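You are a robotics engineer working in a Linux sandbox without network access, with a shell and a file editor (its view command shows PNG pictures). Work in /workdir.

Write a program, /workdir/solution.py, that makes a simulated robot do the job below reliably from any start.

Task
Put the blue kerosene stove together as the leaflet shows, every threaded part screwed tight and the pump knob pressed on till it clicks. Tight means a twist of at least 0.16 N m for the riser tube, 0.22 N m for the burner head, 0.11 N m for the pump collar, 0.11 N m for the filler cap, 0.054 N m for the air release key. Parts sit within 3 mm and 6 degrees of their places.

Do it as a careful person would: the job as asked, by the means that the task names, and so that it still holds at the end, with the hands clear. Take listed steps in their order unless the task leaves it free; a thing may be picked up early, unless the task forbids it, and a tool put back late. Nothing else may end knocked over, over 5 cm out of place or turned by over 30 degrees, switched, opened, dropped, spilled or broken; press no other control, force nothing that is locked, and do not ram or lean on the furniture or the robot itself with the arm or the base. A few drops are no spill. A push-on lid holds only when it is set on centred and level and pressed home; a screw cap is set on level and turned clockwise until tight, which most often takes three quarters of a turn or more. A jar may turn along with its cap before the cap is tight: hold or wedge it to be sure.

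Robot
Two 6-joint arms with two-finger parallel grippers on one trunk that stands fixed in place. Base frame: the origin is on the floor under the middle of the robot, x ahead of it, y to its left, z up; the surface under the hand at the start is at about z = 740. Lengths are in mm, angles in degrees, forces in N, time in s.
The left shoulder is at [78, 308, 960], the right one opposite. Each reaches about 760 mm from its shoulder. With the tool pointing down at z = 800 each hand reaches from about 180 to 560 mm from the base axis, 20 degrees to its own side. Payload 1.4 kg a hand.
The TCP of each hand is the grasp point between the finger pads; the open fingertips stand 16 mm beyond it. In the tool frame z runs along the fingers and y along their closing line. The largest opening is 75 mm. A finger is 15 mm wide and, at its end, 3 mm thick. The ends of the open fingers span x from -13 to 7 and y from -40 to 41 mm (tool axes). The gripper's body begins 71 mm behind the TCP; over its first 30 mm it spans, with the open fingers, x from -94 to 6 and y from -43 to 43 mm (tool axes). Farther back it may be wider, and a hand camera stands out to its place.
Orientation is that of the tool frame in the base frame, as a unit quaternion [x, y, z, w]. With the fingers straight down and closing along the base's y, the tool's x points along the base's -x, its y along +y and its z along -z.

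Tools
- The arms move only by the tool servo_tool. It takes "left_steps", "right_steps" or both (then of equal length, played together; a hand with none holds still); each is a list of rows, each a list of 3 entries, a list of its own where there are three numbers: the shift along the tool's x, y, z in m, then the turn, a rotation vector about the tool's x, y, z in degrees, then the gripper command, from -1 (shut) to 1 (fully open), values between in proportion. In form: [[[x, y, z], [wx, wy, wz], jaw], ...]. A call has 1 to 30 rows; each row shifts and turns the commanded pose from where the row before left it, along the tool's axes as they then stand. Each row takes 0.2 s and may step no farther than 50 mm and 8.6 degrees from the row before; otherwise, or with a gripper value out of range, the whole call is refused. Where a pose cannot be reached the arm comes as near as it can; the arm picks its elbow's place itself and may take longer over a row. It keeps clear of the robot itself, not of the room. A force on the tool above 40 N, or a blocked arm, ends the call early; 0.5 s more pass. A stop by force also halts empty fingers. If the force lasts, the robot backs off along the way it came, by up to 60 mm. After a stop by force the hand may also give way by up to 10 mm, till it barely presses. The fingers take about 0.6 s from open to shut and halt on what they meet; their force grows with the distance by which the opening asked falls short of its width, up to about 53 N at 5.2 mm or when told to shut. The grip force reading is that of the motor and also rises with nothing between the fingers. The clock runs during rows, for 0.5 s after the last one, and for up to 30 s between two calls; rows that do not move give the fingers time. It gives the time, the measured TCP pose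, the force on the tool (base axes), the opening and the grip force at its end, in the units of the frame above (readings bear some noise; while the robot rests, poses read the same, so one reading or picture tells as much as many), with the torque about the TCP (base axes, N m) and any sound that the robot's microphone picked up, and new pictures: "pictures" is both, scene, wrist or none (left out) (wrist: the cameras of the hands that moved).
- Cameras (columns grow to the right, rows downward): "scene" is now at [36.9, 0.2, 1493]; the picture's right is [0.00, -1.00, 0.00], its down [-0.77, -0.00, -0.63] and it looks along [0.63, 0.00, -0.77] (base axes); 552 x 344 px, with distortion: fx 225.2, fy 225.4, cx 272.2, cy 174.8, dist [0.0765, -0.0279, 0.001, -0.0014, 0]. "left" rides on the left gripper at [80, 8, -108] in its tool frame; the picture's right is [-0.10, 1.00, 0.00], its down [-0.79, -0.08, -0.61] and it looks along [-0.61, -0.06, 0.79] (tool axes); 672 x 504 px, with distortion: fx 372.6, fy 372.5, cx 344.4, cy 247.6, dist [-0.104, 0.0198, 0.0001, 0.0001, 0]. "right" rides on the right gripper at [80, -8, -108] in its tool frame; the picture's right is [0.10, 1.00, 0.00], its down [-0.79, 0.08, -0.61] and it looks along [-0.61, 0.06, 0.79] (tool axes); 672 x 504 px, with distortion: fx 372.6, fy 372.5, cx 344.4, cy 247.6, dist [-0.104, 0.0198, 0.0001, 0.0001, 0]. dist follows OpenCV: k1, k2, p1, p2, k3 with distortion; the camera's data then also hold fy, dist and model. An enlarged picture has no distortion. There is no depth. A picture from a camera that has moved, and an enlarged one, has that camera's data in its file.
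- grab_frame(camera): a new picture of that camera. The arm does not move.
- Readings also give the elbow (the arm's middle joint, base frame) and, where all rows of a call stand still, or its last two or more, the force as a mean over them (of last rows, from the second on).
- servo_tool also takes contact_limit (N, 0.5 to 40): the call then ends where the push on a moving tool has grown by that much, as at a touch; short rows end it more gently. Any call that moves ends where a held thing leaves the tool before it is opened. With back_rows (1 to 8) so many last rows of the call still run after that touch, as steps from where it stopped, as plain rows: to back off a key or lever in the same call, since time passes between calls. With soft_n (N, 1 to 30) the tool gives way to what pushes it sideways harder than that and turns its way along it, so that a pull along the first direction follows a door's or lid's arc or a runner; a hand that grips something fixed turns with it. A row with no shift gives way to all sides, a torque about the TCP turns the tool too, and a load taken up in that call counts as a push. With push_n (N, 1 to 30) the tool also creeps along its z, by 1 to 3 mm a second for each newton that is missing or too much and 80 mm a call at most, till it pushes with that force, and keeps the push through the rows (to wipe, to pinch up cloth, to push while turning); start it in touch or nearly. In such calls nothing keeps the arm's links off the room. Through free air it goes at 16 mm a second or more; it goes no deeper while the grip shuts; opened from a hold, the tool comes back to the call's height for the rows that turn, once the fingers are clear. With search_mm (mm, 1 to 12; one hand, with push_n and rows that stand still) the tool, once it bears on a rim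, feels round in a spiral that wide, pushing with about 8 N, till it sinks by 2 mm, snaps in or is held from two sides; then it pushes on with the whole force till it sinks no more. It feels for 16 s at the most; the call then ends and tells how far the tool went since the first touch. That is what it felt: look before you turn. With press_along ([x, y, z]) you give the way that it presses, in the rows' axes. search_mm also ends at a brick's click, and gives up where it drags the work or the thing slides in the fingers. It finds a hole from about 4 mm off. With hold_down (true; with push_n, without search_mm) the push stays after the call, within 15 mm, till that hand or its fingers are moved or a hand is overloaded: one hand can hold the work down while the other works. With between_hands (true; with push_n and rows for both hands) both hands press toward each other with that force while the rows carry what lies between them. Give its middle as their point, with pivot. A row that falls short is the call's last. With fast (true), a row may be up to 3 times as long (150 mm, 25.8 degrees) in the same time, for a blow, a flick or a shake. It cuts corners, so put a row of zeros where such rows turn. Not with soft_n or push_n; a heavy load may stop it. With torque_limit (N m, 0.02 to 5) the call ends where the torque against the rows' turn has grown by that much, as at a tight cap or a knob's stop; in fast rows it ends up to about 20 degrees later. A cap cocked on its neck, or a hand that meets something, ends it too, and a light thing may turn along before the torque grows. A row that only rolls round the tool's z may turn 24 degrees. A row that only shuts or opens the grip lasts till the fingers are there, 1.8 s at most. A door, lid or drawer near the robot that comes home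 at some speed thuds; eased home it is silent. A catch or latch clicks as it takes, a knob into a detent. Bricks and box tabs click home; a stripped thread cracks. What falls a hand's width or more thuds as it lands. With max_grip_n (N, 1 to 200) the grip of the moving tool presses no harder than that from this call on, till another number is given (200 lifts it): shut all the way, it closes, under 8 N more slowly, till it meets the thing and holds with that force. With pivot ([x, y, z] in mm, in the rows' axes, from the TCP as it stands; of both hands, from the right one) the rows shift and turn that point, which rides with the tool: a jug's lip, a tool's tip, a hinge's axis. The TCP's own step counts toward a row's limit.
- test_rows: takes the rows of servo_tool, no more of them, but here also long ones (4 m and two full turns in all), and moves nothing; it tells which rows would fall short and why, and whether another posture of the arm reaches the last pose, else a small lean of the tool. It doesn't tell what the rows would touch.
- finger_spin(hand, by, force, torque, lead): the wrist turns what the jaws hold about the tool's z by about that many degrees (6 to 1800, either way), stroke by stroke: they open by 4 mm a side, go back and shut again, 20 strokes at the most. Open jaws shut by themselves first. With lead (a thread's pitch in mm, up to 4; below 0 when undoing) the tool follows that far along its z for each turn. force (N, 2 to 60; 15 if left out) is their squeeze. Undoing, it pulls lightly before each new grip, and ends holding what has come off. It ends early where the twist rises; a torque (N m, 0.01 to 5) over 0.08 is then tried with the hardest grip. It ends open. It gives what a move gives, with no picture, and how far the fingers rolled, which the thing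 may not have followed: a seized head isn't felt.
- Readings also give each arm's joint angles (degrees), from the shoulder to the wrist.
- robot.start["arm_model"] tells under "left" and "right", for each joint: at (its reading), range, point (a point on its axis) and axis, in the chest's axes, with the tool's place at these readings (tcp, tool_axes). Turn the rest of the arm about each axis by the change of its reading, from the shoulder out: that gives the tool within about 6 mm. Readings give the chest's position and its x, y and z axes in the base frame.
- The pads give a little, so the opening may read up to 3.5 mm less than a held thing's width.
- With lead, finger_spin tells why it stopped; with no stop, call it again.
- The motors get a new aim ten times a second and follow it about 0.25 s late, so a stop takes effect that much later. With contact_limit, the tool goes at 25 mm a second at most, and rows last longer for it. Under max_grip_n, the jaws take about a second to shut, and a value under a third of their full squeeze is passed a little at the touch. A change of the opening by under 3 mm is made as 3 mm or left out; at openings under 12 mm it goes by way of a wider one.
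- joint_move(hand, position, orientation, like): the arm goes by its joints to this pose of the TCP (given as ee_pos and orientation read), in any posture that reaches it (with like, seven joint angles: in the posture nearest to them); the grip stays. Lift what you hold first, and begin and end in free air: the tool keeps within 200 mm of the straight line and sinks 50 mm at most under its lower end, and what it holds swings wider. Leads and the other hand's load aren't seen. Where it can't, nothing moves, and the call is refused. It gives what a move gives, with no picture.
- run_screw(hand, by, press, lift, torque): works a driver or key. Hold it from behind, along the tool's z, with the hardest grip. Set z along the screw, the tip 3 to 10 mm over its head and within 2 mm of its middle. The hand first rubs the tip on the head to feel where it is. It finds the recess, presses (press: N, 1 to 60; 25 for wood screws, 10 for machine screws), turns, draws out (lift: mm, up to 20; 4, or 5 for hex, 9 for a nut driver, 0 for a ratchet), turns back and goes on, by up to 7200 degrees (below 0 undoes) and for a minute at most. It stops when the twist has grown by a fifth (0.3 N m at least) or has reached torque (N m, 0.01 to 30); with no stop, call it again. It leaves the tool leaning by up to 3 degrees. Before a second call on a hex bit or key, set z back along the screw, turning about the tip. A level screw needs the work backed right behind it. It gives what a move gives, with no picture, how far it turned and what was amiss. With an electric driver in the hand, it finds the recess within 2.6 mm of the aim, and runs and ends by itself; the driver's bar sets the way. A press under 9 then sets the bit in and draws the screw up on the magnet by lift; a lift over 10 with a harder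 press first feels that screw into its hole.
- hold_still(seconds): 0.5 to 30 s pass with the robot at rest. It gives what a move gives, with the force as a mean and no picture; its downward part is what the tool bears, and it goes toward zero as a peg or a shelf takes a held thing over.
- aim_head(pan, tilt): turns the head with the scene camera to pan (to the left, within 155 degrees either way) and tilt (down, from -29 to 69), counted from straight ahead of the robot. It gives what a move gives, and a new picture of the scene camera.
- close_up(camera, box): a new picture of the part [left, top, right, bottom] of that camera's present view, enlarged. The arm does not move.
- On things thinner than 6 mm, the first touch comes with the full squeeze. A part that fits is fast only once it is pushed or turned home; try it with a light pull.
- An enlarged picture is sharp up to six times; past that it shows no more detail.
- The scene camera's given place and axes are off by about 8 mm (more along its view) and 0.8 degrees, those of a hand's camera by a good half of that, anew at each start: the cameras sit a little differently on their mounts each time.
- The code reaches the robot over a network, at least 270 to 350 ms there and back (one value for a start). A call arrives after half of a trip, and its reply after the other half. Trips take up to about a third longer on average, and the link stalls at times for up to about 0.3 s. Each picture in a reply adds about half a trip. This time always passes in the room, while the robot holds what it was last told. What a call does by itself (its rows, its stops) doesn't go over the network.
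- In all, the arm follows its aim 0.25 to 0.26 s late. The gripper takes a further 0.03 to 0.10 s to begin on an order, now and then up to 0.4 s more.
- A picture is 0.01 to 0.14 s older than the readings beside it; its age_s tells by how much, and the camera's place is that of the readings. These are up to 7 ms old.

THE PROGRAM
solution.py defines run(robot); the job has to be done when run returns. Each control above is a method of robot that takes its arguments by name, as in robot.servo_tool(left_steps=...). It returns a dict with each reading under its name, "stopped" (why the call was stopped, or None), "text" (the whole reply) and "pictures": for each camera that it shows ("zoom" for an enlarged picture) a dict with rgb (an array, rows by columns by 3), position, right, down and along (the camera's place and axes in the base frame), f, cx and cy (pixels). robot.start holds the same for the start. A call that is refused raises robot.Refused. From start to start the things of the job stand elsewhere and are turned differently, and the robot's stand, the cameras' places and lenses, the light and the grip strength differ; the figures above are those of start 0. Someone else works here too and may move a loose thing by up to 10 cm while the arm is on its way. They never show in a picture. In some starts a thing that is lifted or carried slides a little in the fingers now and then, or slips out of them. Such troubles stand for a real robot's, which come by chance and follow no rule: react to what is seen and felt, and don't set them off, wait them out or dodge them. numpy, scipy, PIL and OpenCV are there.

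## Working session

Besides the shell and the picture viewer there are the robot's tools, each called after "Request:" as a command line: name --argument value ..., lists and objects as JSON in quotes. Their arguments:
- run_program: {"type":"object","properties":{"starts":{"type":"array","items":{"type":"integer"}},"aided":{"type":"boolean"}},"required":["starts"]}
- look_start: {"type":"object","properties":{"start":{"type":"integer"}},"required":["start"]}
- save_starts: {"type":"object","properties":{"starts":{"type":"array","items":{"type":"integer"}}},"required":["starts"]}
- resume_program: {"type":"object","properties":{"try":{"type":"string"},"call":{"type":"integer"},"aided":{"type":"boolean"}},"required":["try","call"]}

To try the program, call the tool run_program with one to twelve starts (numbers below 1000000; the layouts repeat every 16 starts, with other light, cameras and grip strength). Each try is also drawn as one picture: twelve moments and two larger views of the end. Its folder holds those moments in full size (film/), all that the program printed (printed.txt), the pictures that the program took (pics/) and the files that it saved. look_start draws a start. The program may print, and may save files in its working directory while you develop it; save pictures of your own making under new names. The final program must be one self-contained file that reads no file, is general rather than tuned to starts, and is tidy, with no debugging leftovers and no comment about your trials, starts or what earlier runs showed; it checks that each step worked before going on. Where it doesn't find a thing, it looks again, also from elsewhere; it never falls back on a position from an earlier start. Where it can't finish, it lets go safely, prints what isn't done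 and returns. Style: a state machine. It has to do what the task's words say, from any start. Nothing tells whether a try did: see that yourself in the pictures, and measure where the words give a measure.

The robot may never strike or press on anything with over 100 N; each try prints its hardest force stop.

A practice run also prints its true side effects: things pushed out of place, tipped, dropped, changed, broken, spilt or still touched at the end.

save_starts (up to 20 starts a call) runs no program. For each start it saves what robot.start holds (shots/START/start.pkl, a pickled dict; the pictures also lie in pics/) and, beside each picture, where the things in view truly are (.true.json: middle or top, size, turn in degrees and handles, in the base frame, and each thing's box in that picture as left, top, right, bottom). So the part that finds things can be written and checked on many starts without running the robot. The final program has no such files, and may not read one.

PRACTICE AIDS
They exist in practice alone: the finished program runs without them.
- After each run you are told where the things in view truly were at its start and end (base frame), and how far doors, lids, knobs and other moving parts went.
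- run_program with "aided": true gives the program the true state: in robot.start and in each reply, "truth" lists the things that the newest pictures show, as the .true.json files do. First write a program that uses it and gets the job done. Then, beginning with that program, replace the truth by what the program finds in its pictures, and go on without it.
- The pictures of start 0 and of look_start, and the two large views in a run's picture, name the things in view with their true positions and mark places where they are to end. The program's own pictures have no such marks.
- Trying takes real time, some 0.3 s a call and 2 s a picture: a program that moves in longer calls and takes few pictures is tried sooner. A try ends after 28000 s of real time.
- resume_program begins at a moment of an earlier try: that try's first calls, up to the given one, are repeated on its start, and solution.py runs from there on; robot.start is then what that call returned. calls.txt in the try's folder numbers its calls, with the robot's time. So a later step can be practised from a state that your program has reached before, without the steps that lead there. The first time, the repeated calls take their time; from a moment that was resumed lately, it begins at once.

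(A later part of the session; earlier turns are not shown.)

Request:
run_program --starts '[576,577,578,579,580,581,582,583,584,585,586,587]' --aided false

```text
start 576: the program ran to its end; ended at 1550 s after 744 calls; force stops 0; side effects: none; picture: runs/039_start576/film.png
truly, at the start (base frame, mm): stove tank middle [518.0, 37.0, 801.0], turned -97.0 degrees; priming cup middle [452.0, -246.0, 746.0], turned -87.0 degrees; inner burner cap middle [618.0, -169.0, 749.0], turned -102.0 degrees; outer burner cap middle [583.0, -254.0, 754.0], turned -79.0 degrees; stove leg middle [402.0, 407.0, 827.0], turned -170.0 degrees; stove leg middle [411.0, 358.0, 827.0], turned -170.0 degrees; stove leg middle [419.0, 309.0, 827.0], turned -170.0 degrees; pot ring middle [617.0, 382.0, 750.0], turned -77.0 degrees; pump plunger middle [413.0, 257.0, 800.0], turned -80.0 degrees; riser tube middle [443.0, -183.0, 769.0], turned -75.0 degrees; burner head middle [435.0, -328.0, 763.0], turned -77.0 degrees; pump collar middle [522.0, -309.0, 747.0], turned -69.0 degrees; pump knob middle [679.0, -345.0, 751.0], turned -121.0 degrees; filler cap middle [401.0, 504.0, 752.0], turned -72.0 degrees; air release key middle [548.0, -362.0, 751.0], turned -83.0 degrees; stove leg rack middle [412.0, 333.0, 759.0], turned -80.0 degrees
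truly, at the end (base frame, mm): stove tank middle [309.0, -28.0, 801.0], turned -91.0 degrees; priming cup middle [309.0, 41.0, 822.0], turned -60.0 degrees; outer burner cap middle [310.0, 41.0, 866.0], turned -31.0 degrees; stove leg middle [310.0, 105.0, 827.0], turned 89.0 degrees; stove leg middle [364.0, 8.0, 827.0], turned -31.0 degrees; stove leg middle [253.0, 9.0, 827.0], turned -151.0 degrees; pot ring middle [309.0, 39.0, 902.0], turned 179.0 degrees; pump plunger middle [413.0, 257.0, 800.0], turned -80.0 degrees; burner head middle [309.0, 41.0, 841.0], turned -45.0 degrees; pump collar middle [522.0, -309.0, 747.0], turned -69.0 degrees; pump knob middle [404.0, -498.0, 751.0], turned -141.0 degrees; filler cap middle [277.0, -124.0, 858.0], turned 166.0 degrees; air release key middle [277.0, -124.0, 875.0], turned 140.0 degrees; stove leg rack middle [411.0, 333.0, 759.0], turned -80.0 degrees
Setback: the air release key does not get tight
Setback: the air release key does not get tight
Setback: the air release key does not get tight
Setback: the air release key does not get tight
Setback: the air release key does not get tight
Setback: the air release key does not get tight
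Setback: the air release key does not get tight
Setback: the air release key does not get tight
Not done: air release key, pump plunger, pump collar, pump knob

start 577: the program ran to its end; ended at 1452 s after 690 calls; force stops 0; side effects: none; picture: runs/039_start577/film.png
truly, at the start (base frame, mm): stove tank middle [636.0, 47.0, 801.0], turned -81.0 degrees; priming cup middle [365.0, -123.0, 746.0], turned -126.0 degrees; inner burner cap middle [431.0, -87.0, 749.0], turned -101.0 degrees; outer burner cap middle [624.0, -228.0, 754.0], turned -97.0 degrees; stove leg middle [427.0, 372.0, 827.0], turned 180.0 degrees; stove leg middle [427.0, 322.0, 827.0], turned 180.0 degrees; stove leg middle [427.0, 272.0, 827.0], turned 180.0 degrees; pot ring middle [637.0, 366.0, 750.0], turned -90.0 degrees; pump plunger middle [412.0, 222.0, 800.0], turned -90.0 degrees; riser tube middle [434.0, -144.0, 769.0], turned -106.0 degrees; burner head middle [380.0, -266.0, 763.0], turned -121.0 degrees; pump collar middle [489.0, -199.0, 747.0], turned -122.0 degrees; pump knob middle [597.0, -328.0, 751.0], turned -73.0 degrees; filler cap middle [480.0, 526.0, 752.0], turned -79.0 degrees; air release key middle [537.0, -380.0, 751.0], turned -123.0 degrees; stove leg rack middle [424.0, 297.0, 759.0], turned -90.0 degrees
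truly, at the end (base frame, mm): stove tank middle [339.0, -30.0, 801.0], turned -86.0 degrees; priming cup middle [334.0, 39.0, 822.0], turned -78.0 degrees; outer burner cap middle [334.0, 38.0, 866.0], turned -54.0 degrees; stove leg middle [330.0, 103.0, 827.0], turned 94.0 degrees; stove leg middle [393.0, 11.0, 827.0], turned -26.0 degrees; stove leg middle [281.0, 3.0, 827.0], turned -146.0 degrees; pot ring middle [333.0, 40.0, 902.0], turned -175.0 degrees; pump plunger middle [412.0, 222.0, 800.0], turned -90.0 degrees; riser tube middle [335.0, 39.0, 799.0], turned -101.0 degrees; burner head middle [335.0, 39.0, 841.0], turned 100.0 degrees; pump collar middle [489.0, -199.0, 747.0], turned -122.0 degrees; pump knob middle [597.0, -328.0, 751.0], turned -73.0 degrees; filler cap middle [315.0, -128.0, 858.0], turned 164.0 degrees; air release key middle [315.0, -128.0, 875.0], turned -146.0 degrees; stove leg rack middle [424.0, 297.0, 759.0], turned -90.0 degrees
Setback: the burner head is not where it was
Setback: the fingers sit askew on the air release key
Setback: the fingers sit askew on the air release key
Setback: the fingers sit askew on the air release key
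Setback: the fingers sit askew on the air release key
Setback: the fingers sit askew on the air release key
Setback: the fingers sit askew on the air release key
Setback: the fingers sit askew on the air release key
Setback: the fingers sit askew on the air release key
Not done: air release key, pump plunger, pump collar, pump knob

start 578: the program ran to its end; ended at 1620 s after 780 calls; force stops 0; side effects: none; picture: runs/039_start578/film.png
truly, at the start (base frame, mm): stove tank middle [589.0, 58.0, 801.0], turned -84.0 degrees; priming cup middle [463.0, -166.0, 746.0], turned -70.0 degrees; inner burner cap middle [527.0, -156.0, 749.0], turned -99.0 degrees; outer burner cap middle [659.0, -222.0, 754.0], turned -100.0 degrees; stove leg middle [483.0, 425.0, 827.0], turned 167.0 degrees; stove leg middle [471.0, 376.0, 827.0], turned 167.0 degrees; stove leg middle [460.0, 327.0, 827.0], turned 167.0 degrees; pot ring middle [645.0, 404.0, 750.0], turned -94.0 degrees; pump plunger middle [434.0, 282.0, 800.0], turned -103.0 degrees; riser tube middle [394.0, -123.0, 769.0], turned -96.0 degrees; burner head middle [421.0, -330.0, 763.0], turned -114.0 degrees; pump collar middle [651.0, -353.0, 747.0], turned -116.0 degrees; pump knob middle [555.0, -326.0, 751.0], turned -105.0 degrees; filler cap middle [396.0, 496.0, 752.0], turned -82.0 degrees; air release key middle [523.0, -423.0, 751.0], turned -60.0 degrees; stove leg rack middle [463.0, 352.0, 759.0], turned -103.0 degrees
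truly, at the end (base frame, mm): stove tank middle [316.0, -21.0, 801.0], turned -90.0 degrees; priming cup middle [317.0, 48.0, 822.0], turned -47.0 degrees; outer burner cap middle [317.0, 47.0, 866.0], turned -46.0 degrees; stove leg middle [316.0, 112.0, 827.0], turned 90.0 degrees; stove leg middle [372.0, 16.0, 827.0], turned -30.0 degrees; stove leg middle [262.0, 16.0, 827.0], turned -150.0 degrees; pot ring middle [317.0, 47.0, 902.0], turned -179.0 degrees; burner head middle [316.0, 48.0, 841.0], turned -82.0 degrees; pump collar middle [345.0, -117.0, 859.0], turned 154.0 degrees; pump knob middle [345.0, -117.0, 902.0], turned -75.0 degrees; filler cap middle [285.0, -117.0, 858.0], turned 158.0 degrees; air release key middle [285.0, -117.0, 875.0], turned 30.0 degrees; stove leg rack middle [466.0, 352.0, 759.0], turned -104.0 degrees
Setback: the priming cup has slipped in the fingers
Setback: the pump collar has slipped in the fingers
The stove is put together.

start 579: the program ran to its end; ended at 1886 s after 863 calls; force stops 0; side effects: none; picture: runs/039_start579/film.png
truly, at the start (base frame, mm): stove tank middle [540.0, 37.0, 801.0], turned -92.0 degrees; priming cup middle [486.0, -247.0, 746.0], turned -85.0 degrees; inner burner cap middle [492.0, -185.0, 749.0], turned -72.0 degrees; outer burner cap middle [612.0, -199.0, 754.0], turned -90.0 degrees; stove leg middle [515.0, 400.0, 827.0], turned 154.0 degrees; stove leg middle [493.0, 356.0, 827.0], turned 154.0 degrees; stove leg middle [471.0, 311.0, 827.0], turned 154.0 degrees; pot ring middle [665.0, 354.0, 750.0], turned -76.0 degrees; pump plunger middle [436.0, 272.0, 800.0], turned -116.0 degrees; riser tube middle [421.0, -170.0, 769.0], turned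 -75.0 degrees; burner head middle [407.0, -235.0, 763.0], turned -109.0 degrees; pump collar middle [483.0, -321.0, 747.0], turned -63.0 degrees; pump knob middle [587.0, -301.0, 751.0], turned -83.0 degrees; filler cap middle [424.0, 492.0, 752.0], turned -105.0 degrees; air release key middle [403.0, -371.0, 751.0], turned -54.0 degrees; stove leg rack middle [480.0, 334.0, 759.0], turned -116.0 degrees
truly, at the end (base frame, mm): stove tank middle [340.0, -24.0, 801.0], turned -87.0 degrees; priming cup middle [336.0, 44.0, 822.0], turned -83.0 degrees; outer burner cap middle [336.0, 44.0, 866.0], turned -73.0 degrees; stove leg middle [333.0, 109.0, 827.0], turned 93.0 degrees; stove leg middle [393.0, 16.0, 827.0], turned -27.0 degrees; stove leg middle [283.0, 9.0, 827.0], turned -147.0 degrees; pot ring middle [337.0, 45.0, 902.0], turned 93.0 degrees; burner head middle [336.0, 44.0, 841.0], turned -61.0 degrees; pump collar middle [374.0, -119.0, 859.0], turned 16.0 degrees; pump knob middle [375.0, -119.0, 902.0], turned -49.0 degrees; filler cap middle [315.0, -122.0, 858.0], turned 139.0 degrees; air release key middle [315.0, -122.0, 875.0], turned 34.0 degrees; stove leg rack middle [479.0, 335.0, 759.0], turned -116.0 degrees
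Setback: the pot ring has slipped in the fingers
Setback: the pump collar has slipped in the fingers
Setback: the pump collar is not on the stove
Setback: the pump collar does not go in
The stove is put together.

start 580: the program ran to its end; ended at 1374 s after 639 calls; force stops 0; side effects: none; picture: runs/039_start580/film.png
truly, at the start (base frame, mm): stove tank middle [512.0, -10.0, 801.0], turned -96.0 degrees; priming cup middle [405.0, -281.0, 746.0], turned -79.0 degrees; inner burner cap middle [549.0, -233.0, 749.0], turned -108.0 degrees; outer burner cap middle [671.0, -269.0, 754.0], turned -99.0 degrees; stove leg middle [457.0, 370.0, 827.0], turned 167.0 degrees; stove leg middle [445.0, 321.0, 827.0], turned 167.0 degrees; stove leg middle [434.0, 272.0, 827.0], turned 167.0 degrees; pot ring middle [657.0, 271.0, 750.0], turned -74.0 degrees; pump plunger middle [408.0, 227.0, 800.0], turned -103.0 degrees; riser tube middle [497.0, -232.0, 769.0], turned -103.0 degrees; burner head middle [469.0, -373.0, 763.0], turned -87.0 degrees; pump collar middle [629.0, -343.0, 747.0], turned -74.0 degrees; filler cap middle [411.0, 466.0, 752.0], turned -54.0 degrees; air release key middle [513.0, -311.0, 751.0], turned -54.0 degrees; stove leg rack middle [437.0, 297.0, 759.0], turned -103.0 degrees
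truly, at the end (base frame, mm): stove tank middle [326.0, -28.0, 801.0], turned -90.0 degrees; priming cup middle [327.0, 41.0, 822.0], turned -32.0 degrees; outer burner cap middle [327.0, 41.0, 866.0], turned -54.0 degrees; stove leg middle [327.0, 105.0, 827.0], turned 90.0 degrees; stove leg middle [382.0, 8.0, 827.0], turned -30.0 degrees; stove leg middle [271.0, 9.0, 827.0], turned -151.0 degrees; pot ring middle [326.0, 41.0, 902.0], turned 179.0 degrees; burner head middle [326.0, 41.0, 841.0], turned -43.0 degrees; pump collar middle [355.0, -124.0, 859.0], turned -44.0 degrees; pump knob middle [355.0, -124.0, 902.0], turned -51.0 degrees; filler cap middle [295.0, -124.0, 858.0], turned -171.0 degrees; air release key middle [295.0, -124.0, 875.0], turned 30.0 degrees; stove leg rack middle [436.0, 298.0, 759.0], turned -104.0 degrees
The stove is put together.

start 581: the program ran to its end; ended at 1436 s after 669 calls; force stops 2, the hardest at 40 N; side effects: none; picture: runs/039_start581/film.png
truly, at the start (base frame, mm): stove tank middle [539.0, -1.0, 801.0], turned -99.0 degrees; priming cup middle [384.0, -223.0, 746.0], turned -105.0 degrees; inner burner cap middle [566.0, -206.0, 749.0], turned -73.0 degrees; outer burner cap middle [460.0, -213.0, 754.0], turned -88.0 degrees; stove leg middle [496.0, 373.0, 827.0], turned -180.0 degrees; stove leg middle [496.0, 323.0, 827.0], turned -180.0 degrees; stove leg middle [496.0, 273.0, 827.0], turned -180.0 degrees; pot ring middle [666.0, 331.0, 750.0], turned -96.0 degrees; pump plunger middle [481.0, 223.0, 800.0], turned -90.0 degrees; riser tube middle [388.0, -134.0, 769.0], turned -84.0 degrees; burner head middle [464.0, -365.0, 763.0], turned -93.0 degrees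; pump collar middle [594.0, -320.0, 747.0], turned -110.0 degrees; pump knob middle [589.0, -263.0, 751.0], turned -129.0 degrees; filler cap middle [590.0, 489.0, 752.0], turned -56.0 degrees; air release key middle [518.0, -492.0, 751.0], turned -111.0 degrees; stove leg rack middle [493.0, 298.0, 759.0], turned -90.0 degrees
truly, at the end (base frame, mm): stove tank middle [321.0, -16.0, 801.0], turned -88.0 degrees; priming cup middle [319.0, 52.0, 822.0], turned -44.0 degrees; outer burner cap middle [318.0, 52.0, 866.0], turned -57.0 degrees; stove leg middle [375.0, 22.0, 827.0], turned -28.0 degrees; stove leg middle [264.0, 18.0, 827.0], turned -148.0 degrees; stove leg middle [315.0, 116.0, 827.0], turned 92.0 degrees; pot ring middle [316.0, 51.0, 902.0], turned -177.0 degrees; burner head middle [318.0, 52.0, 841.0], turned -46.0 degrees; pump collar middle [354.0, -112.0, 859.0], turned -50.0 degrees; pump knob middle [354.0, -111.0, 902.0], turned -97.0 degrees; filler cap middle [294.0, -114.0, 858.0], turned -144.0 degrees; air release key middle [294.0, -114.0, 875.0], turned 32.0 degrees; stove leg rack middle [493.0, 299.0, 759.0], turned -90.0 degrees
The stove is put together.

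start 582: the program ran to its end; ended at 1586 s after 756 calls; force stops 0; side effects: none; picture: runs/039_start582/film.png
truly, at the start (base frame, mm): stove tank middle [568.0, 89.0, 801.0], turned -97.0 degrees; priming cup middle [328.0, -86.0, 746.0], turned -88.0 degrees; inner burner cap middle [416.0, -77.0, 749.0], turned -69.0 degrees; outer burner cap middle [587.0, -154.0, 754.0], turned -102.0 degrees; stove leg middle [335.0, 360.0, 827.0], turned -163.0 degrees; stove leg middle [349.0, 312.0, 827.0], turned -163.0 degrees; stove leg middle [364.0, 265.0, 827.0], turned -163.0 degrees; pot ring middle [656.0, 441.0, 750.0], turned -106.0 degrees; pump plunger middle [364.0, 212.0, 800.0], turned -73.0 degrees; riser tube middle [418.0, -128.0, 769.0], turned -113.0 degrees; burner head middle [370.0, -289.0, 763.0], turned -104.0 degrees; pump collar middle [430.0, -180.0, 747.0], turned -92.0 degrees; pump knob middle [677.0, -227.0, 751.0], turned -110.0 degrees; filler cap middle [425.0, 466.0, 752.0], turned -103.0 degrees; air release key middle [376.0, -355.0, 751.0], turned -110.0 degrees; stove leg rack middle [354.0, 288.0, 759.0], turned -73.0 degrees
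truly, at the end (base frame, mm): stove tank middle [334.0, -28.0, 801.0], turned -88.0 degrees; priming cup middle [331.0, 40.0, 822.0], turned -73.0 degrees; outer burner cap middle [331.0, 40.0, 866.0], turned -58.0 degrees; stove leg middle [329.0, 105.0, 827.0], turned 92.0 degrees; stove leg middle [388.0, 10.0, 827.0], turned -28.0 degrees; stove leg middle [278.0, 7.0, 827.0], turned -148.0 degrees; pot ring middle [331.0, 41.0, 902.0], turned -177.0 degrees; burner head middle [332.0, 40.0, 841.0], turned -73.0 degrees; pump collar middle [366.0, -124.0, 859.0], turned -47.0 degrees; pump knob middle [367.0, -124.0, 902.0], turned -61.0 degrees; filler cap middle [306.0, -126.0, 858.0], turned 152.0 degrees; air release key middle [306.0, -126.0, 875.0], turned -148.0 degrees; stove leg rack middle [353.0, 288.0, 759.0], turned -73.0 degrees; small oil cup middle [436.0, -773.0, 756.0], turned -90.0 degrees
The stove is put together.

start 583: the program ran to its end; ended at 1463 s after 687 calls; force stops 0; side effects: none; picture: runs/039_start583/film.png
truly, at the start (base frame, mm): stove tank middle [653.0, 39.0, 801.0], turned -89.0 degrees; priming cup middle [504.0, -244.0, 746.0], turned -95.0 degrees; inner burner cap middle [569.0, -225.0, 749.0], turned -124.0 degrees; outer burner cap middle [622.0, -281.0, 754.0], turned -103.0 degrees; stove leg middle [431.0, 347.0, 827.0], turned 169.0 degrees; stove leg middle [422.0, 298.0, 827.0], turned 169.0 degrees; stove leg middle [412.0, 249.0, 827.0], turned 169.0 degrees; pot ring middle [598.0, 310.0, 750.0], turned -84.0 degrees; pump plunger middle [388.0, 203.0, 800.0], turned -101.0 degrees; riser tube middle [468.0, -138.0, 769.0], turned -57.0 degrees; burner head middle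 [381.0, -203.0, 763.0], turned -55.0 degrees; pump collar middle [553.0, -322.0, 747.0], turned -79.0 degrees; pump knob middle [657.0, -357.0, 751.0], turned -89.0 degrees; filler cap middle [357.0, 450.0, 752.0], turned -71.0 degrees; air release key middle [470.0, -425.0, 751.0], turned -104.0 degrees; stove leg rack middle [415.0, 274.0, 759.0], turned -101.0 degrees
truly, at the end (base frame, mm): stove tank middle [342.0, -20.0, 801.0], turned -88.0 degrees; priming cup middle [340.0, 48.0, 822.0], turned -49.0 degrees; outer burner cap middle [339.0, 48.0, 866.0], turned -58.0 degrees; stove leg middle [337.0, 113.0, 827.0], turned 92.0 degrees; stove leg middle [395.0, 19.0, 827.0], turned -28.0 degrees; stove leg middle [285.0, 14.0, 827.0], turned -148.0 degrees; pot ring middle [340.0, 49.0, 902.0], turned -88.0 degrees; burner head middle [339.0, 48.0, 841.0], turned -39.0 degrees; pump collar middle [375.0, -116.0, 859.0], turned -106.0 degrees; pump knob middle [375.0, -116.0, 902.0], turned -72.0 degrees; filler cap middle [315.0, -118.0, 858.0], turned -177.0 degrees; air release key middle [315.0, -118.0, 875.0], turned 32.0 degrees; stove leg rack middle [414.0, 274.0, 759.0], turned -101.0 degrees
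Setback: the leg has slipped in the fingers
The stove is put together.

start 584: the program ran to its end; ended at 1552 s after 740 calls; force stops 0; side effects: none; picture: runs/039_start584/film.png
truly, at the start (base frame, mm): stove tank middle [553.0, 38.0, 801.0], turned -85.0 degrees; priming cup middle [481.0, -222.0, 746.0], turned -82.0 degrees; inner burner cap middle [647.0, -211.0, 749.0], turned -77.0 degrees; outer burner cap middle [553.0, -233.0, 754.0], turned -101.0 degrees; stove leg middle [447.0, 422.0, 827.0], turned 165.0 degrees; stove leg middle [435.0, 374.0, 827.0], turned 165.0 degrees; stove leg middle [422.0, 325.0, 827.0], turned 165.0 degrees; pot ring middle [620.0, 336.0, 750.0], turned -72.0 degrees; pump plunger middle [395.0, 281.0, 800.0], turned -105.0 degrees; riser tube middle [407.0, -160.0, 769.0], turned -84.0 degrees; burner head middle [409.0, -226.0, 763.0], turned -79.0 degrees; pump collar middle [514.0, -306.0, 747.0], turned -63.0 degrees; pump knob middle [658.0, -344.0, 751.0], turned -116.0 degrees; filler cap middle [550.0, 473.0, 752.0], turned -99.0 degrees; air release key middle [591.0, -301.0, 751.0], turned -67.0 degrees; stove leg rack middle [426.0, 350.0, 759.0], turned -105.0 degrees
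truly, at the end (base frame, mm): stove tank middle [337.0, -24.0, 801.0], turned -89.0 degrees; priming cup middle [336.0, 44.0, 822.0], turned -52.0 degrees; outer burner cap middle [336.0, 44.0, 866.0], turned 0.0 degrees; stove leg middle [335.0, 109.0, 827.0], turned 91.0 degrees; stove leg middle [392.0, 13.0, 827.0], turned -29.0 degrees; stove leg middle [281.0, 12.0, 827.0], turned -149.0 degrees; pot ring middle [335.0, 45.0, 902.0], turned 90.0 degrees; burner head middle [336.0, 44.0, 841.0], turned -51.0 degrees; pump collar middle [367.0, -120.0, 859.0], turned -34.0 degrees; pump knob middle [367.0, -120.0, 902.0], turned -85.0 degrees; filler cap middle [307.0, -121.0, 858.0], turned -97.0 degrees; air release key middle [307.0, -121.0, 875.0], turned -144.0 degrees; stove leg rack middle [424.0, 350.0, 759.0], turned -105.0 degrees
Setback: the fingers have missed the pot ring
Setback: the fingers sit askew on the air release key
The stove is put together.

start 585: the program ran to its end; ended at 1586 s after 732 calls; force stops 0; side effects: none; picture: runs/039_start585/film.png
truly, at the start (base frame, mm): stove tank middle [514.0, 34.0, 801.0], turned -91.0 degrees; priming cup middle [358.0, -139.0, 746.0], turned -127.0 degrees; inner burner cap middle [528.0, -219.0, 749.0], turned -106.0 degrees; outer burner cap middle [579.0, -263.0, 754.0], turned -92.0 degrees; stove leg middle [446.0, 420.0, 827.0], turned -176.0 degrees; stove leg middle [450.0, 370.0, 827.0], turned -176.0 degrees; stove leg middle [453.0, 320.0, 827.0], turned -176.0 degrees; pot ring middle [607.0, 296.0, 750.0], turned -90.0 degrees; pump plunger middle [442.0, 269.0, 800.0], turned -86.0 degrees; riser tube middle [450.0, -163.0, 769.0], turned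 -98.0 degrees; burner head middle [391.0, -292.0, 763.0], turned -76.0 degrees; pump collar middle [530.0, -356.0, 747.0], turned -90.0 degrees; pump knob middle [688.0, -223.0, 751.0], turned -80.0 degrees; filler cap middle [618.0, 496.0, 752.0], turned -97.0 degrees; air release key middle [468.0, -268.0, 751.0], turned -86.0 degrees; stove leg rack middle [449.0, 345.0, 759.0], turned -86.0 degrees
truly, at the end (base frame, mm): stove tank middle [326.0, -17.0, 801.0], turned -87.0 degrees; priming cup middle [323.0, 51.0, 822.0], turned -156.0 degrees; outer burner cap middle [321.0, 52.0, 866.0], turned 73.0 degrees; stove leg middle [318.0, 116.0, 827.0], turned 93.0 degrees; stove leg middle [380.0, 22.0, 827.0], turned -27.0 degrees; stove leg middle [268.0, 16.0, 827.0], turned -147.0 degrees; pot ring middle [322.0, 52.0, 902.0], turned -87.0 degrees; pump plunger middle [361.0, -112.0, 850.0], turned -133.0 degrees; burner head middle [322.0, 51.0, 841.0], turned -42.0 degrees; pump collar middle [361.0, -112.0, 859.0], turned -12.0 degrees; pump knob middle [361.0, -112.0, 902.0], turned -41.0 degrees; filler cap middle [301.0, -115.0, 858.0], turned 174.0 degrees; air release key middle [301.0, -115.0, 875.0], turned -133.0 degrees; stove leg rack middle [449.0, 346.0, 759.0], turned -86.0 degrees
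The stove is put together.

start 586: the program ran to its end; ended at 1408 s after 649 calls; force stops 0; side effects: none; picture: runs/039_start586/film.png
truly, at the start (base frame, mm): stove tank middle [645.0, 35.0, 801.0], turned -87.0 degrees; priming cup middle [427.0, -234.0, 746.0], turned -108.0 degrees; inner burner cap middle [530.0, -185.0, 749.0], turned -73.0 degrees; outer burner cap middle [629.0, -230.0, 754.0], turned -99.0 degrees; stove leg middle [390.0, 421.0, 827.0], turned -167.0 degrees; stove leg middle [401.0, 372.0, 827.0], turned -167.0 degrees; stove leg middle [412.0, 324.0, 827.0], turned -167.0 degrees; pot ring middle [618.0, 333.0, 750.0], turned -111.0 degrees; pump plunger middle [409.0, 272.0, 800.0], turned -77.0 degrees; riser tube middle [471.0, -167.0, 769.0], turned -127.0 degrees; burner head middle [489.0, -317.0, 763.0], turned -97.0 degrees; pump collar middle [561.0, -267.0, 747.0], turned -66.0 degrees; pump knob middle [559.0, -349.0, 751.0], turned -54.0 degrees; filler cap middle [385.0, 504.0, 752.0], turned -72.0 degrees; air release key middle [431.0, -345.0, 751.0], turned -105.0 degrees; stove leg rack middle [404.0, 347.0, 759.0], turned -77.0 degrees
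truly, at the end (base frame, mm): stove tank middle [330.0, -13.0, 801.0], turned -86.0 degrees; priming cup middle [326.0, 56.0, 822.0], turned -76.0 degrees; outer burner cap middle [325.0, 55.0, 866.0], turned -54.0 degrees; stove leg middle [320.0, 120.0, 827.0], turned 94.0 degrees; stove leg middle [383.0, 27.0, 827.0], turned -25.0 degrees; stove leg middle [272.0, 19.0, 827.0], turned -146.0 degrees; pot ring middle [325.0, 56.0, 902.0], turned -175.0 degrees; burner head middle [325.0, 55.0, 841.0], turned -64.0 degrees; pump collar middle [366.0, -107.0, 859.0], turned -121.0 degrees; pump knob middle [366.0, -108.0, 902.0], turned 52.0 degrees; filler cap middle [307.0, -111.0, 858.0], turned -145.0 degrees; air release key middle [307.0, -111.0, 875.0], turned -147.0 degrees; stove leg rack middle [403.0, 348.0, 759.0], turned -77.0 degrees
Setback: the fingers have missed the pot ring
The stove is put together.

start 587: the program ran to its end; ended at 1882 s after 892 calls; force stops 0; side effects: none; picture: runs/039_start587/film.png
truly, at the start (base frame, mm): stove tank middle [641.0, 53.0, 801.0], turned -93.0 degrees; priming cup middle [410.0, -177.0, 746.0], turned -89.0 degrees; inner burner cap middle [531.0, -213.0, 749.0], turned -93.0 degrees; outer burner cap middle [602.0, -236.0, 754.0], turned -64.0 degrees; stove leg middle [376.0, 401.0, 827.0], turned -152.0 degrees; stove leg middle [399.0, 357.0, 827.0], turned -152.0 degrees; stove leg middle [422.0, 313.0, 827.0], turned -152.0 degrees; pot ring middle [655.0, 406.0, 750.0], turned -80.0 degrees; pump plunger middle [432.0, 262.0, 800.0], turned -62.0 degrees; riser tube middle [484.0, -144.0, 769.0], turned -63.0 degrees; burner head middle [400.0, -337.0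, 763.0], turned -117.0 degrees; pump collar middle [464.0, -256.0, 747.0], turned -110.0 degrees; pump knob middle [575.0, -337.0, 751.0], turned -129.0 degrees; filler cap middle [471.0, 540.0, 752.0], turned -76.0 degrees; air release key middle [595.0, -394.0, 751.0], turned -108.0 degrees; stove leg rack middle [408.0, 334.0, 759.0], turned -62.0 degrees
truly, at the end (base frame, mm): stove tank middle [326.0, -25.0, 801.0], turned -87.0 degrees; priming cup middle [323.0, 43.0, 822.0], turned -62.0 degrees; outer burner cap middle [322.0, 43.0, 866.0], turned 0.0 degrees; stove leg middle [319.0, 107.0, 827.0], turned 93.0 degrees; stove leg middle [379.0, 15.0, 827.0], turned -27.0 degrees; stove leg middle [268.0, 9.0, 827.0], turned -147.0 degrees; pot ring middle [322.0, 43.0, 902.0], turned -177.0 degrees; pump plunger middle [359.0, -120.0, 850.0], turned -121.0 degrees; burner head middle [322.0, 44.0, 841.0], turned -71.0 degrees; pump collar middle [359.0, -120.0, 859.0], turned -92.0 degrees; pump knob middle [359.0, -120.0, 902.0], turned 9.0 degrees; filler cap middle [299.0, -123.0, 858.0], turned -151.0 degrees; air release key middle [299.0, -123.0, 875.0], turned 33.0 degrees; stove leg rack middle [408.0, 334.0, 759.0], turned -63.0 degrees
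Setback: the pump plunger does not go in
The stove is put together.
```

```bash
cd /workdir && ls runs/039_start576 && ls runs/039_start576/pics | wc -l && cat calls.py && tail -5 runs/039_start576/calls.txt | cut -c1-400; cat runs/039_start576/printed.txt
```

```text
calls.txt
film
film.png
pics
printed.txt
solution.py
260
import sys; sys.path[:0]=['/workdir','/workdir/src','/tmp']
from dv2 import *
from devtap import fmt
run,t0,t1=sys.argv[1],float(sys.argv[2]),float(sys.argv[3]); side=sys.argv[4] if len(sys.argv)>4 else 'right'
for n,k,r in loadd(run):
    if 'time_s' in r and t0<=r['time_s']<=t1 and side+'_ee_pos' in r:
        sg=SIDES[side]; a=np.array(r[side+'_joint angles'])[[0,1,3,4,5,6]]-vec(0,0,0,0,90,0); a*=vec(-sg,1,1,1,sg,-sg)
        rows=k.get(side+'_steps',[])
        print(r['time_s'],n[:6],len(rows),'J',fmt(a.round()).replace('.0',''),'P',fmt(np.array(r[side+'_ee_pos'])),'F',fmt(np.array(r[side+'_wrist_force']).round()).replace('.0',''),'w',r[side+'_grip_width'],(r.get('stopped') or '')[:90],r.get('heard') or '', 'step',round(sum(norm(x[0]) for x in rows)*1000),round(sum(norm(x[1]) for x in rows)))
740 1542.1 s servo_tool
741 1543.7 s servo_tool
742 1545.8 s servo_tool
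743 1546.9 s servo_tool
744 1550.2 s servo_tool
Setback: the air release key does not get tight
Setback: the air release key does not get tight
Setback: the air release key does not get tight
Setback: the air release key does not get tight
Setback: the air release key does not get tight
Setback: the air release key does not get tight
Setback: the air release key does not get tight
Setback: the air release key does not get tight
Not done: air release key, pump plunger, pump collar, pump knob
```

View /workdir/runs/039_start576/film.png

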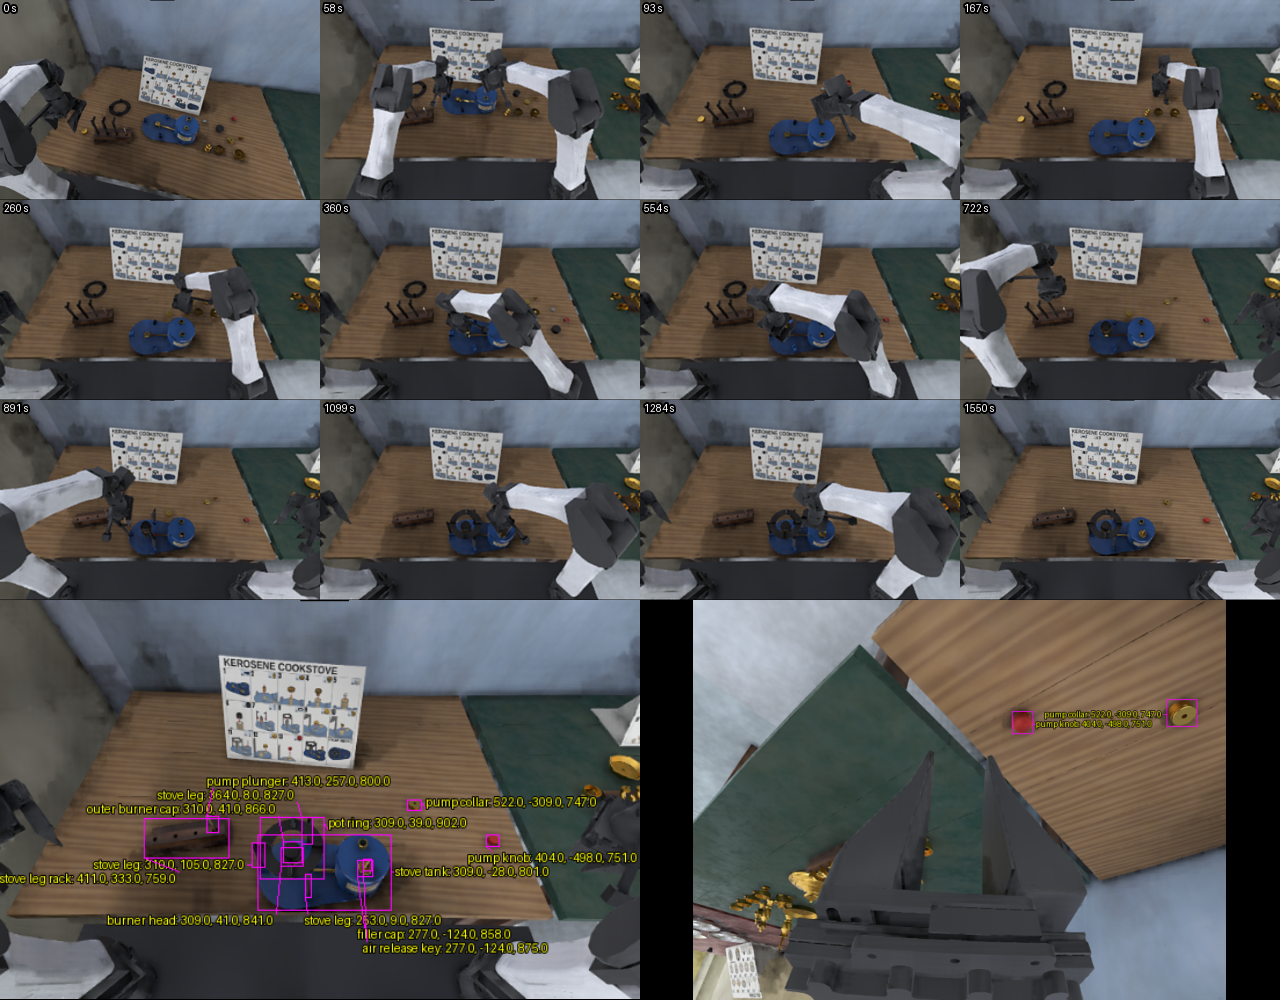

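```bash
cd /workdir && for s in 026 029 034; do echo "== $s"; grep -n "KEY" src_$s/k_fitting.py | cut -c1-190; done; echo; diff src_034/k_fitting.py src/k_fitting.py | head -60
```

```text
== 026
360:            if self.seat.kind is KEY:
401:    yaws = {RISER: (20, -20), KEY: (30, -30, 60, -60, 90), RING: (15, -15, 30, -30, 45)}.get(kind, ())
== 029
324:        if self.forced_apart and self.part.kind is KEY:
369:            if self.seat.kind is KEY:
406:    yaws = {RISER: (20, -20), KEY: (30, -30, 60, -60, 90)}.get(kind, ())
== 034
324:        if self.forced_apart and self.part.kind is KEY:
369:            if self.seat.kind is KEY:
406:    yaws = {RISER: (20, -20), KEY: (30, -30, 60, -60, 90)}.get(kind, ())

116a117,118
>         if self.part.kind in LONG_KINDS and abs(pitch_of(self.part.local) - pitch_of(self.taken)) > 12:
>             raise Trouble(f'the {self.name} has swung in the fingers')
132a135,136
>         if norm(self.offset[:2]) > 35:
>             raise Trouble(f'the {self.name} does not get over its seat')
162c166,167
<         rest = hand.joints + hand.sag + hand.friction * SHOULDER_ONLY + hand.load_for(hand.joints, -1.6 * self.seat.push * UP, foot)
---
>         load = hand.load_for(hand.joints, -1.6 * self.seat.push * UP, foot)
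>         rest = hand.joints + hand.sag + hand.friction * SHOULDER_ONLY + load
184a190,200
>     def inside_heights(self, height, landed):
>         """The heights between which a part counts as in its mate, having met it at height and come to rest at landed.
> 
>         A threaded part sinks so little that the drop since the landing has to tell.
>         """
>         if not self.seat.threaded or height > self.seat.entry:
>             return -10, height - min(0.55 * height, 7.5 if height > 20 else 5.5)
>         thread = self.seat.turns / 360 * THREAD_PITCH
>         surely_in, dropped = 0.3 * height + 0.7 * thread - 1.2, landed - max(0.45 * (height - thread), 2.6)
>         return thread - 6.5, surely_in if landed < surely_in else min(dropped, (height + thread) / 2 + 0.6)
> 
202,206c218
<         if seat.threaded and not on_rod:
<             thread = seat.turns / 360 * THREAD_PITCH
<             deepest, inside = thread - 6.5, max(landed - max(0.45 * (height - thread), 2.6), 0.3 * height + 0.7 * thread - 1.2)
<         else:
<             deepest, inside = -10, height - min(0.55 * height, 7.5 if height > 20 else 5.5)
---
>         deepest, inside = self.inside_heights(height, landed)
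386c398
<         withdraw(hand, 45)
---
>         hand.withdraw(45)
406a419
>     shifts = [8 * UP] + [9 * toward(angle) for angle in range(0, 360, 60) if kind is RING]
408,410c421,422
<     for height, yaw in [(0, 0)] + [(0, yaw) for yaw in yaws] + [(8, 0)]:
<         guess = part.local @ flat_pose(height * UP, yaw)
<         fits.append(fit_body(views, kind.shapes, guess, [1, 1, 3, lean, lean, 12], 6, 0, others))
---
>     for change in [flat_pose(0 * UP, yaw) for yaw in (0, *yaws)] + [pose(shift) for shift in shifts]:
>         fits.append(fit_body(views, kind.shapes, part.local @ change, [1, 1, 3, lean, lean, 12], 6, 0, others))
```

```bash
cd /workdir && for n in 576 577; do echo == $n; awk '$2>1050' runs/039_start$n/calls.txt | awk '{printf "%s:%s%s ", $1,$2,($4=="servo_tool"?"":"["substr($4,1,1)"]")} END{print ""}' | fold -w 220; ls runs/039_start$n/pics | grep png | tail -45 | tr '\n' ' '; echo; done; cat xp3.py; cat devtap.py
```

```text
== 576
511:1050.5[c] 512:1055.7 513:1060.0 514:1060.4[g] 515:1062.5 516:1064.4 517:1065.7 518:1067.0 519:1068.5 520:1070.8 521:1074.2 522:1074.6[g] 523:1075.1[c] 524:1077.8 525:1079.9 526:1082.0 527:1084.2 528:1086.3 529:1088.0
 530:1089.3 531:1091.2 532:1093.0 533:1094.9 534:1097.2 535:1099.3 536:1101.8 537:1107.3 538:1111.0 539:1116.6 540:1120.3 541:1125.8 542:1129.5 543:1135.2 544:1138.9 545:1144.7 546:1147.7 547:1152.3 548:1153.8 549:1155.1
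 550:1156.3 551:1157.6 552:1158.9 553:1160.6 554:1162.6 555:1164.1 556:1164.5[g] 557:1165.0[c] 558:1169.2 559:1169.6[g] 560:1172.2 561:1174.6 562:1175.9 563:1177.4 564:1179.7 565:1183.9 566:1184.2[g] 567:1184.8[c] 568:11
87.1 569:1189.2 570:1191.2 571:1193.3 572:1195.4 573:1197.0 574:1198.3 575:1200.2 576:1202.1 577:1204.2 578:1206.4 579:1208.5 580:1210.6 581:1212.2 582:1213.5 583:1214.8 584:1216.1 585:1217.4 586:1219.3 587:1221.2 588:12
23.1 589:1224.9 590:1227.4 591:1229.9 592:1232.5 593:1234.6 594:1236.7 595:1238.8 596:1240.8 597:1242.5 598:1243.8 599:1245.1 600:1246.4 601:1247.7 602:1249.6 603:1251.5 604:1253.3 605:1255.7 606:1258.1 607:1260.2 608:12
61.7 609:1268.7 610:1270.8 611:1272.9 612:1275.0 613:1282.0 614:1284.1 615:1286.2 616:1288.2 617:1295.4 618:1297.5 619:1299.6 620:1301.6 621:1308.6 622:1310.7 623:1312.8 624:1314.9 625:1321.9 626:1324.0 627:1326.2 628:13
28.3 629:1335.3 630:1337.4 631:1339.5 632:1341.6 633:1348.8 634:1351.7 635:1352.8[j] 636:1354.9 637:1357.0 638:1364.0 639:1366.8 640:1367.9[j] 641:1370.1 642:1372.1 643:1379.3 644:1382.1 645:1383.2[j] 646:1385.3 647:1387
.5 648:1394.5 649:1397.1 650:1398.2[j] 651:1400.3 652:1402.4 653:1409.8 654:1412.3 655:1413.4[j] 656:1415.5 657:1417.6 658:1424.7 659:1427.4 660:1428.5[j] 661:1430.6 662:1431.7 663:1433.4 664:1435.5 665:1436.6 666:1436.9
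[g] 667:1437.5[c] 668:1440.7 669:1441.0[g] 670:1442.9 671:1445.2 672:1446.7 673:1447.8 674:1449.5 675:1451.6 676:1452.7 677:1453.1[g] 678:1453.7[c] 679:1456.1 680:1456.5[g] 681:1458.3 682:1460.4 683:1461.7 684:1463.2 685
:1464.3 686:1466.0 687:1468.1 688:1469.2 689:1469.5[g] 690:1470.1[c] 691:1472.6 692:1473.0[g] 693:1475.0 694:1477.1 695:1478.8 696:1480.0 697:1481.8 698:1483.8 699:1484.9 700:1485.3[g] 701:1485.9[c] 702:1488.4 703:1488.8
[g] 704:1490.7 705:1492.8 706:1494.3 707:1495.4 708:1497.5 709:1499.6 710:1500.7 711:1501.0[g] 712:1501.5[c] 713:1504.0 714:1504.4[g] 715:1506.3 716:1508.4 717:1509.9 718:1511.0 719:1512.7 720:1514.8 721:1515.9 722:1516.
3[g] 723:1516.8[c] 724:1519.2 725:1519.6[g] 726:1521.4 727:1523.5 728:1525.0 729:1526.2 730:1527.9 731:1530.0 732:1531.1 733:1531.6[g] 734:1532.2[c] 735:1534.6 736:1535.0[g] 737:1537.0 738:1539.2 739:1540.9 740:1542.1 74
1:1543.7 742:1545.8 743:1546.9 744:1550.2 
528_zoom.png 531_left.png 532_zoom.png 534_left.png 535_zoom.png 537_left.png 543_left.png 544_zoom.png 549_left.png 550_zoom.png 558_left.png 559_zoom.png 562_left.png 563_zoom.png 565_left.png 566_zoom.png 569_right.png 577_right.png 578_zoom.png 613_right.png 614_zoom.png 616_right.png 623_right.png 624_zoom.png 727_right.png 728_zoom.png 730_right.png 738_right.png 739_zoom.png 741_right.png 750_right.png 751_zoom.png 753_right.png 761_right.png 762_zoom.png 764_right.png 773_right.png 774_zoom.png 776_right.png 784_right.png 785_zoom.png 787_right.png 795_right.png 796_zoom.png 798_right.png 
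== 577
506:1051.2 507:1053.0 508:1055.3 509:1057.3 510:1059.8 511:1065.3 512:1069.0 513:1074.4 514:1078.1 515:1083.8 516:1087.5 517:1093.1 518:1096.8 519:1102.5 520:1105.3 521:1109.9 522:1111.4 523:1112.6 524:1113.9 525:1115.2 
526:1116.4 527:1117.7 528:1119.3 529:1121.4 530:1122.8 531:1123.2[g] 532:1123.7[c] 533:1128.0 534:1128.3[g] 535:1130.5 536:1132.6 537:1134.0 538:1135.6 539:1138.1 540:1142.1 541:1142.4[g] 542:1142.9[c] 543:1145.4 544:114
7.4 545:1149.5 546:1151.6 547:1153.2 548:1154.5 549:1156.3 550:1158.2 551:1160.0 552:1161.9 553:1164.4 554:1166.6 555:1168.7 556:1170.2 557:1177.2 558:1179.2 559:1181.3 560:1183.3 561:1190.5 562:1192.7 563:1194.8 564:119
6.8 565:1203.8 566:1205.9 567:1207.9 568:1210.0 569:1217.0 570:1219.0 571:1221.1 572:1223.2 573:1230.3 574:1232.4 575:1234.5 576:1236.6 577:1243.5 578:1245.6 579:1248.2 580:1249.2 581:1250.9 582:1253.0 583:1254.0 584:125
4.4[g] 585:1254.9[c] 586:1257.5 587:1257.8[g] 588:1259.9 589:1261.9 590:1263.4 591:1266.6 592:1267.7[j] 593:1269.1 594:1274.4 595:1275.5 596:1277.1 597:1279.2 598:1280.2 599:1280.6[g] 600:1281.1[c] 601:1285.0 602:1285.3[
g] 603:1287.2 604:1289.4 605:1290.7 606:1292.1 607:1295.1 608:1296.2[j] 609:1297.6 610:1302.9 611:1304.0 612:1305.6 613:1307.7 614:1308.7 615:1309.1[g] 616:1309.6[c] 617:1313.7 618:1314.0[g] 619:1315.8 620:1317.9 621:131
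9.8 622:1323.0 623:1324.1[j] 624:1325.5 625:1331.2 626:1332.3 627:1333.9 628:1336.0 629:1337.0 630:1337.4[g] 631:1337.9[c] 632:1341.8 633:1342.2[g] 634:1344.0 635:1346.1 636:1347.5 637:1350.5 638:1351.6[j] 639:1353.0 640
:1358.3 641:1359.3 642:1361.0 643:1363.1 644:1364.1 645:1364.5[g] 646:1365.0[c] 647:1368.9 648:1369.3[g] 649:1371.3 650:1373.3 651:1374.8 652:1378.6 653:1379.7[j] 654:1381.1 655:1386.4 656:1387.5 657:1389.5 658:1391.7 65
9:1392.7 660:1393.1[g] 661:1393.6[c] 662:1397.5 663:1397.8[g] 664:1399.7 665:1401.7 666:1403.2 667:1406.8 668:1407.9[j] 669:1409.4 670:1414.7 671:1415.8 672:1417.4 673:1419.5 674:1420.5 675:1420.9[g] 676:1421.4[c] 677:14
25.3 678:1425.7[g] 679:1427.5 680:1429.5 681:1431.0 682:1433.8 683:1434.8[j] 684:1436.3 685:1441.6 686:1442.6 687:1444.3 688:1446.3 689:1447.4 690:1451.9 
499_zoom.png 501_left.png 502_zoom.png 504_left.png 505_zoom.png 507_left.png 518_left.png 519_zoom.png 523_left.png 524_zoom.png 533_left.png 534_zoom.png 536_left.png 537_zoom.png 539_left.png 540_zoom.png 544_right.png 552_right.png 553_zoom.png 586_right.png 587_zoom.png 589_right.png 597_right.png 598_zoom.png 641_right.png 642_zoom.png 645_right.png 657_right.png 658_zoom.png 660_right.png 673_right.png 674_zoom.png 676_right.png 689_right.png 690_zoom.png 692_right.png 704_right.png 705_zoom.png 707_right.png 719_right.png 720_zoom.png 723_right.png 735_right.png 736_zoom.png 738_right.png 
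import traceback, devlog, os
GROUPS=[SEATS[:5],SEATS[5:9],SEATS[9:11],SEATS[11:]]
def verdict(f,v):
    t=DEV.truth(f.name,f.seat.local[:2,3])
    ok=t!='-' and norm(t[1]-f.seat.local[:2,3])<2.5 and t[2]<f.seat.local[2,3]+f.seat.entry-1.2
    DEV.say(' VERDICT',f.name,bool(v),'truly',bool(ok))
def run(robot):
    devlog.Log.limit=3000 if 'mock' not in os.getcwd() else 4000; robot=DEV.begin(robot); job=Job(robot)
    DEV.hooks.update(verdict=verdict)
    for _ in range(4):
        try:
            try: job.run()
            except Exception: DEV.say(traceback.format_exc())
            job.finish()
        except devlog.Cut: DEV.say('CUT'); break
        except Exception: DEV.say(traceback.format_exc())
        if not job.seats or job.stage not in (job.fetch,job.check): break
        bad=next(g for g in GROUPS if job.seat in g); DEV.say('SKIP',job.seat.kind.name)
        job.seats=[s for s in job.seats if s not in bad]; job.setbacks=0; job.stage=job.fetch
"development taps; every use in src ends with '# dev'"
import os, numpy as np
np.set_printoptions(precision=1,suppress=True,linewidth=200)
def fmt(a):
    if isinstance(a,np.ndarray): return '['+' '.join(fmt(x) for x in a)+']'
    if isinstance(a,(float,np.floating)): return (f'{a:.2f}' if abs(a)<1 else f'{a:.1f}').replace('0.','.',1 if abs(a)<1 else 0)
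    if isinstance(a,(list,tuple)): return '('+' '.join(fmt(x) for x in a)+')'
    return str(a)
class Dev:
    robot=None; f=None; start=0
    def begin(s,robot):
        from devlog import Log
        s.robot=Log(robot); s.robot.say=s.say; s.f=open('dev.txt','w'); s.start=int(os.getcwd().split('start')[-1].split('_')[0]); return s.robot
    def say(s,*a):
        if s.f: s.f.write(f"{s.robot.last.get('time_s',0):.0f}s c{s.robot.calls} p{s.robot._n} "+' '.join(fmt(x) for x in a)+'\n'); s.f.flush()
        else: print(*(fmt(x) for x in a))
    hooks={}
    def hook(s,name,*a):
        if name in s.hooks: s.hooks[name](*a)
    def option(s,name,f,v): return s.hooks[name](f,v) if name in s.hooks else v
    def view(s,v,bench,hand=None):
        if s.robot: s.robot.note('view',frame=v.frame,tool=hand and v.tool,width=hand and hand.width,side=hand and hand.side,things=[(t.kind.name,t.frame) for t in bench.things])
    def truth(s,name,near=None):
        "true (x, y, foot z, top z, yaw, tilt) in the true tank's frame"
        T={}
        for t in s.robot.last.get('truth',()): T.setdefault(t['name'],[]).append(t)
        s.tank=T.get('stove tank',[getattr(s,'tank',None)])[0]
        L=T.get({'leg':'stove leg','tank':'stove tank'}.get(name,name))
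        if not L or not s.tank: return '-'
        a=np.radians(s.tank['yaw']); R=np.array([[np.cos(a),np.sin(a)],[-np.sin(a),np.cos(a)]])
        if name=='tank': return 'T',np.array(s.tank['centre'][:2])-68.3*R[0],s.tank['yaw'],s.tank['tilt']
        L=[('T',R@(np.array(t['centre'][:2])-s.tank['centre'][:2])+[68.3,0],t['foot_top_z'][0]-740,t['foot_top_z'][1]-740,(t['yaw']-s.tank['yaw']+180)%360-180,t['tilt']) for t in L]
        return L if near is None else min(L,key=lambda t:np.linalg.norm(t[1]-near))
DEV=Dev()
```

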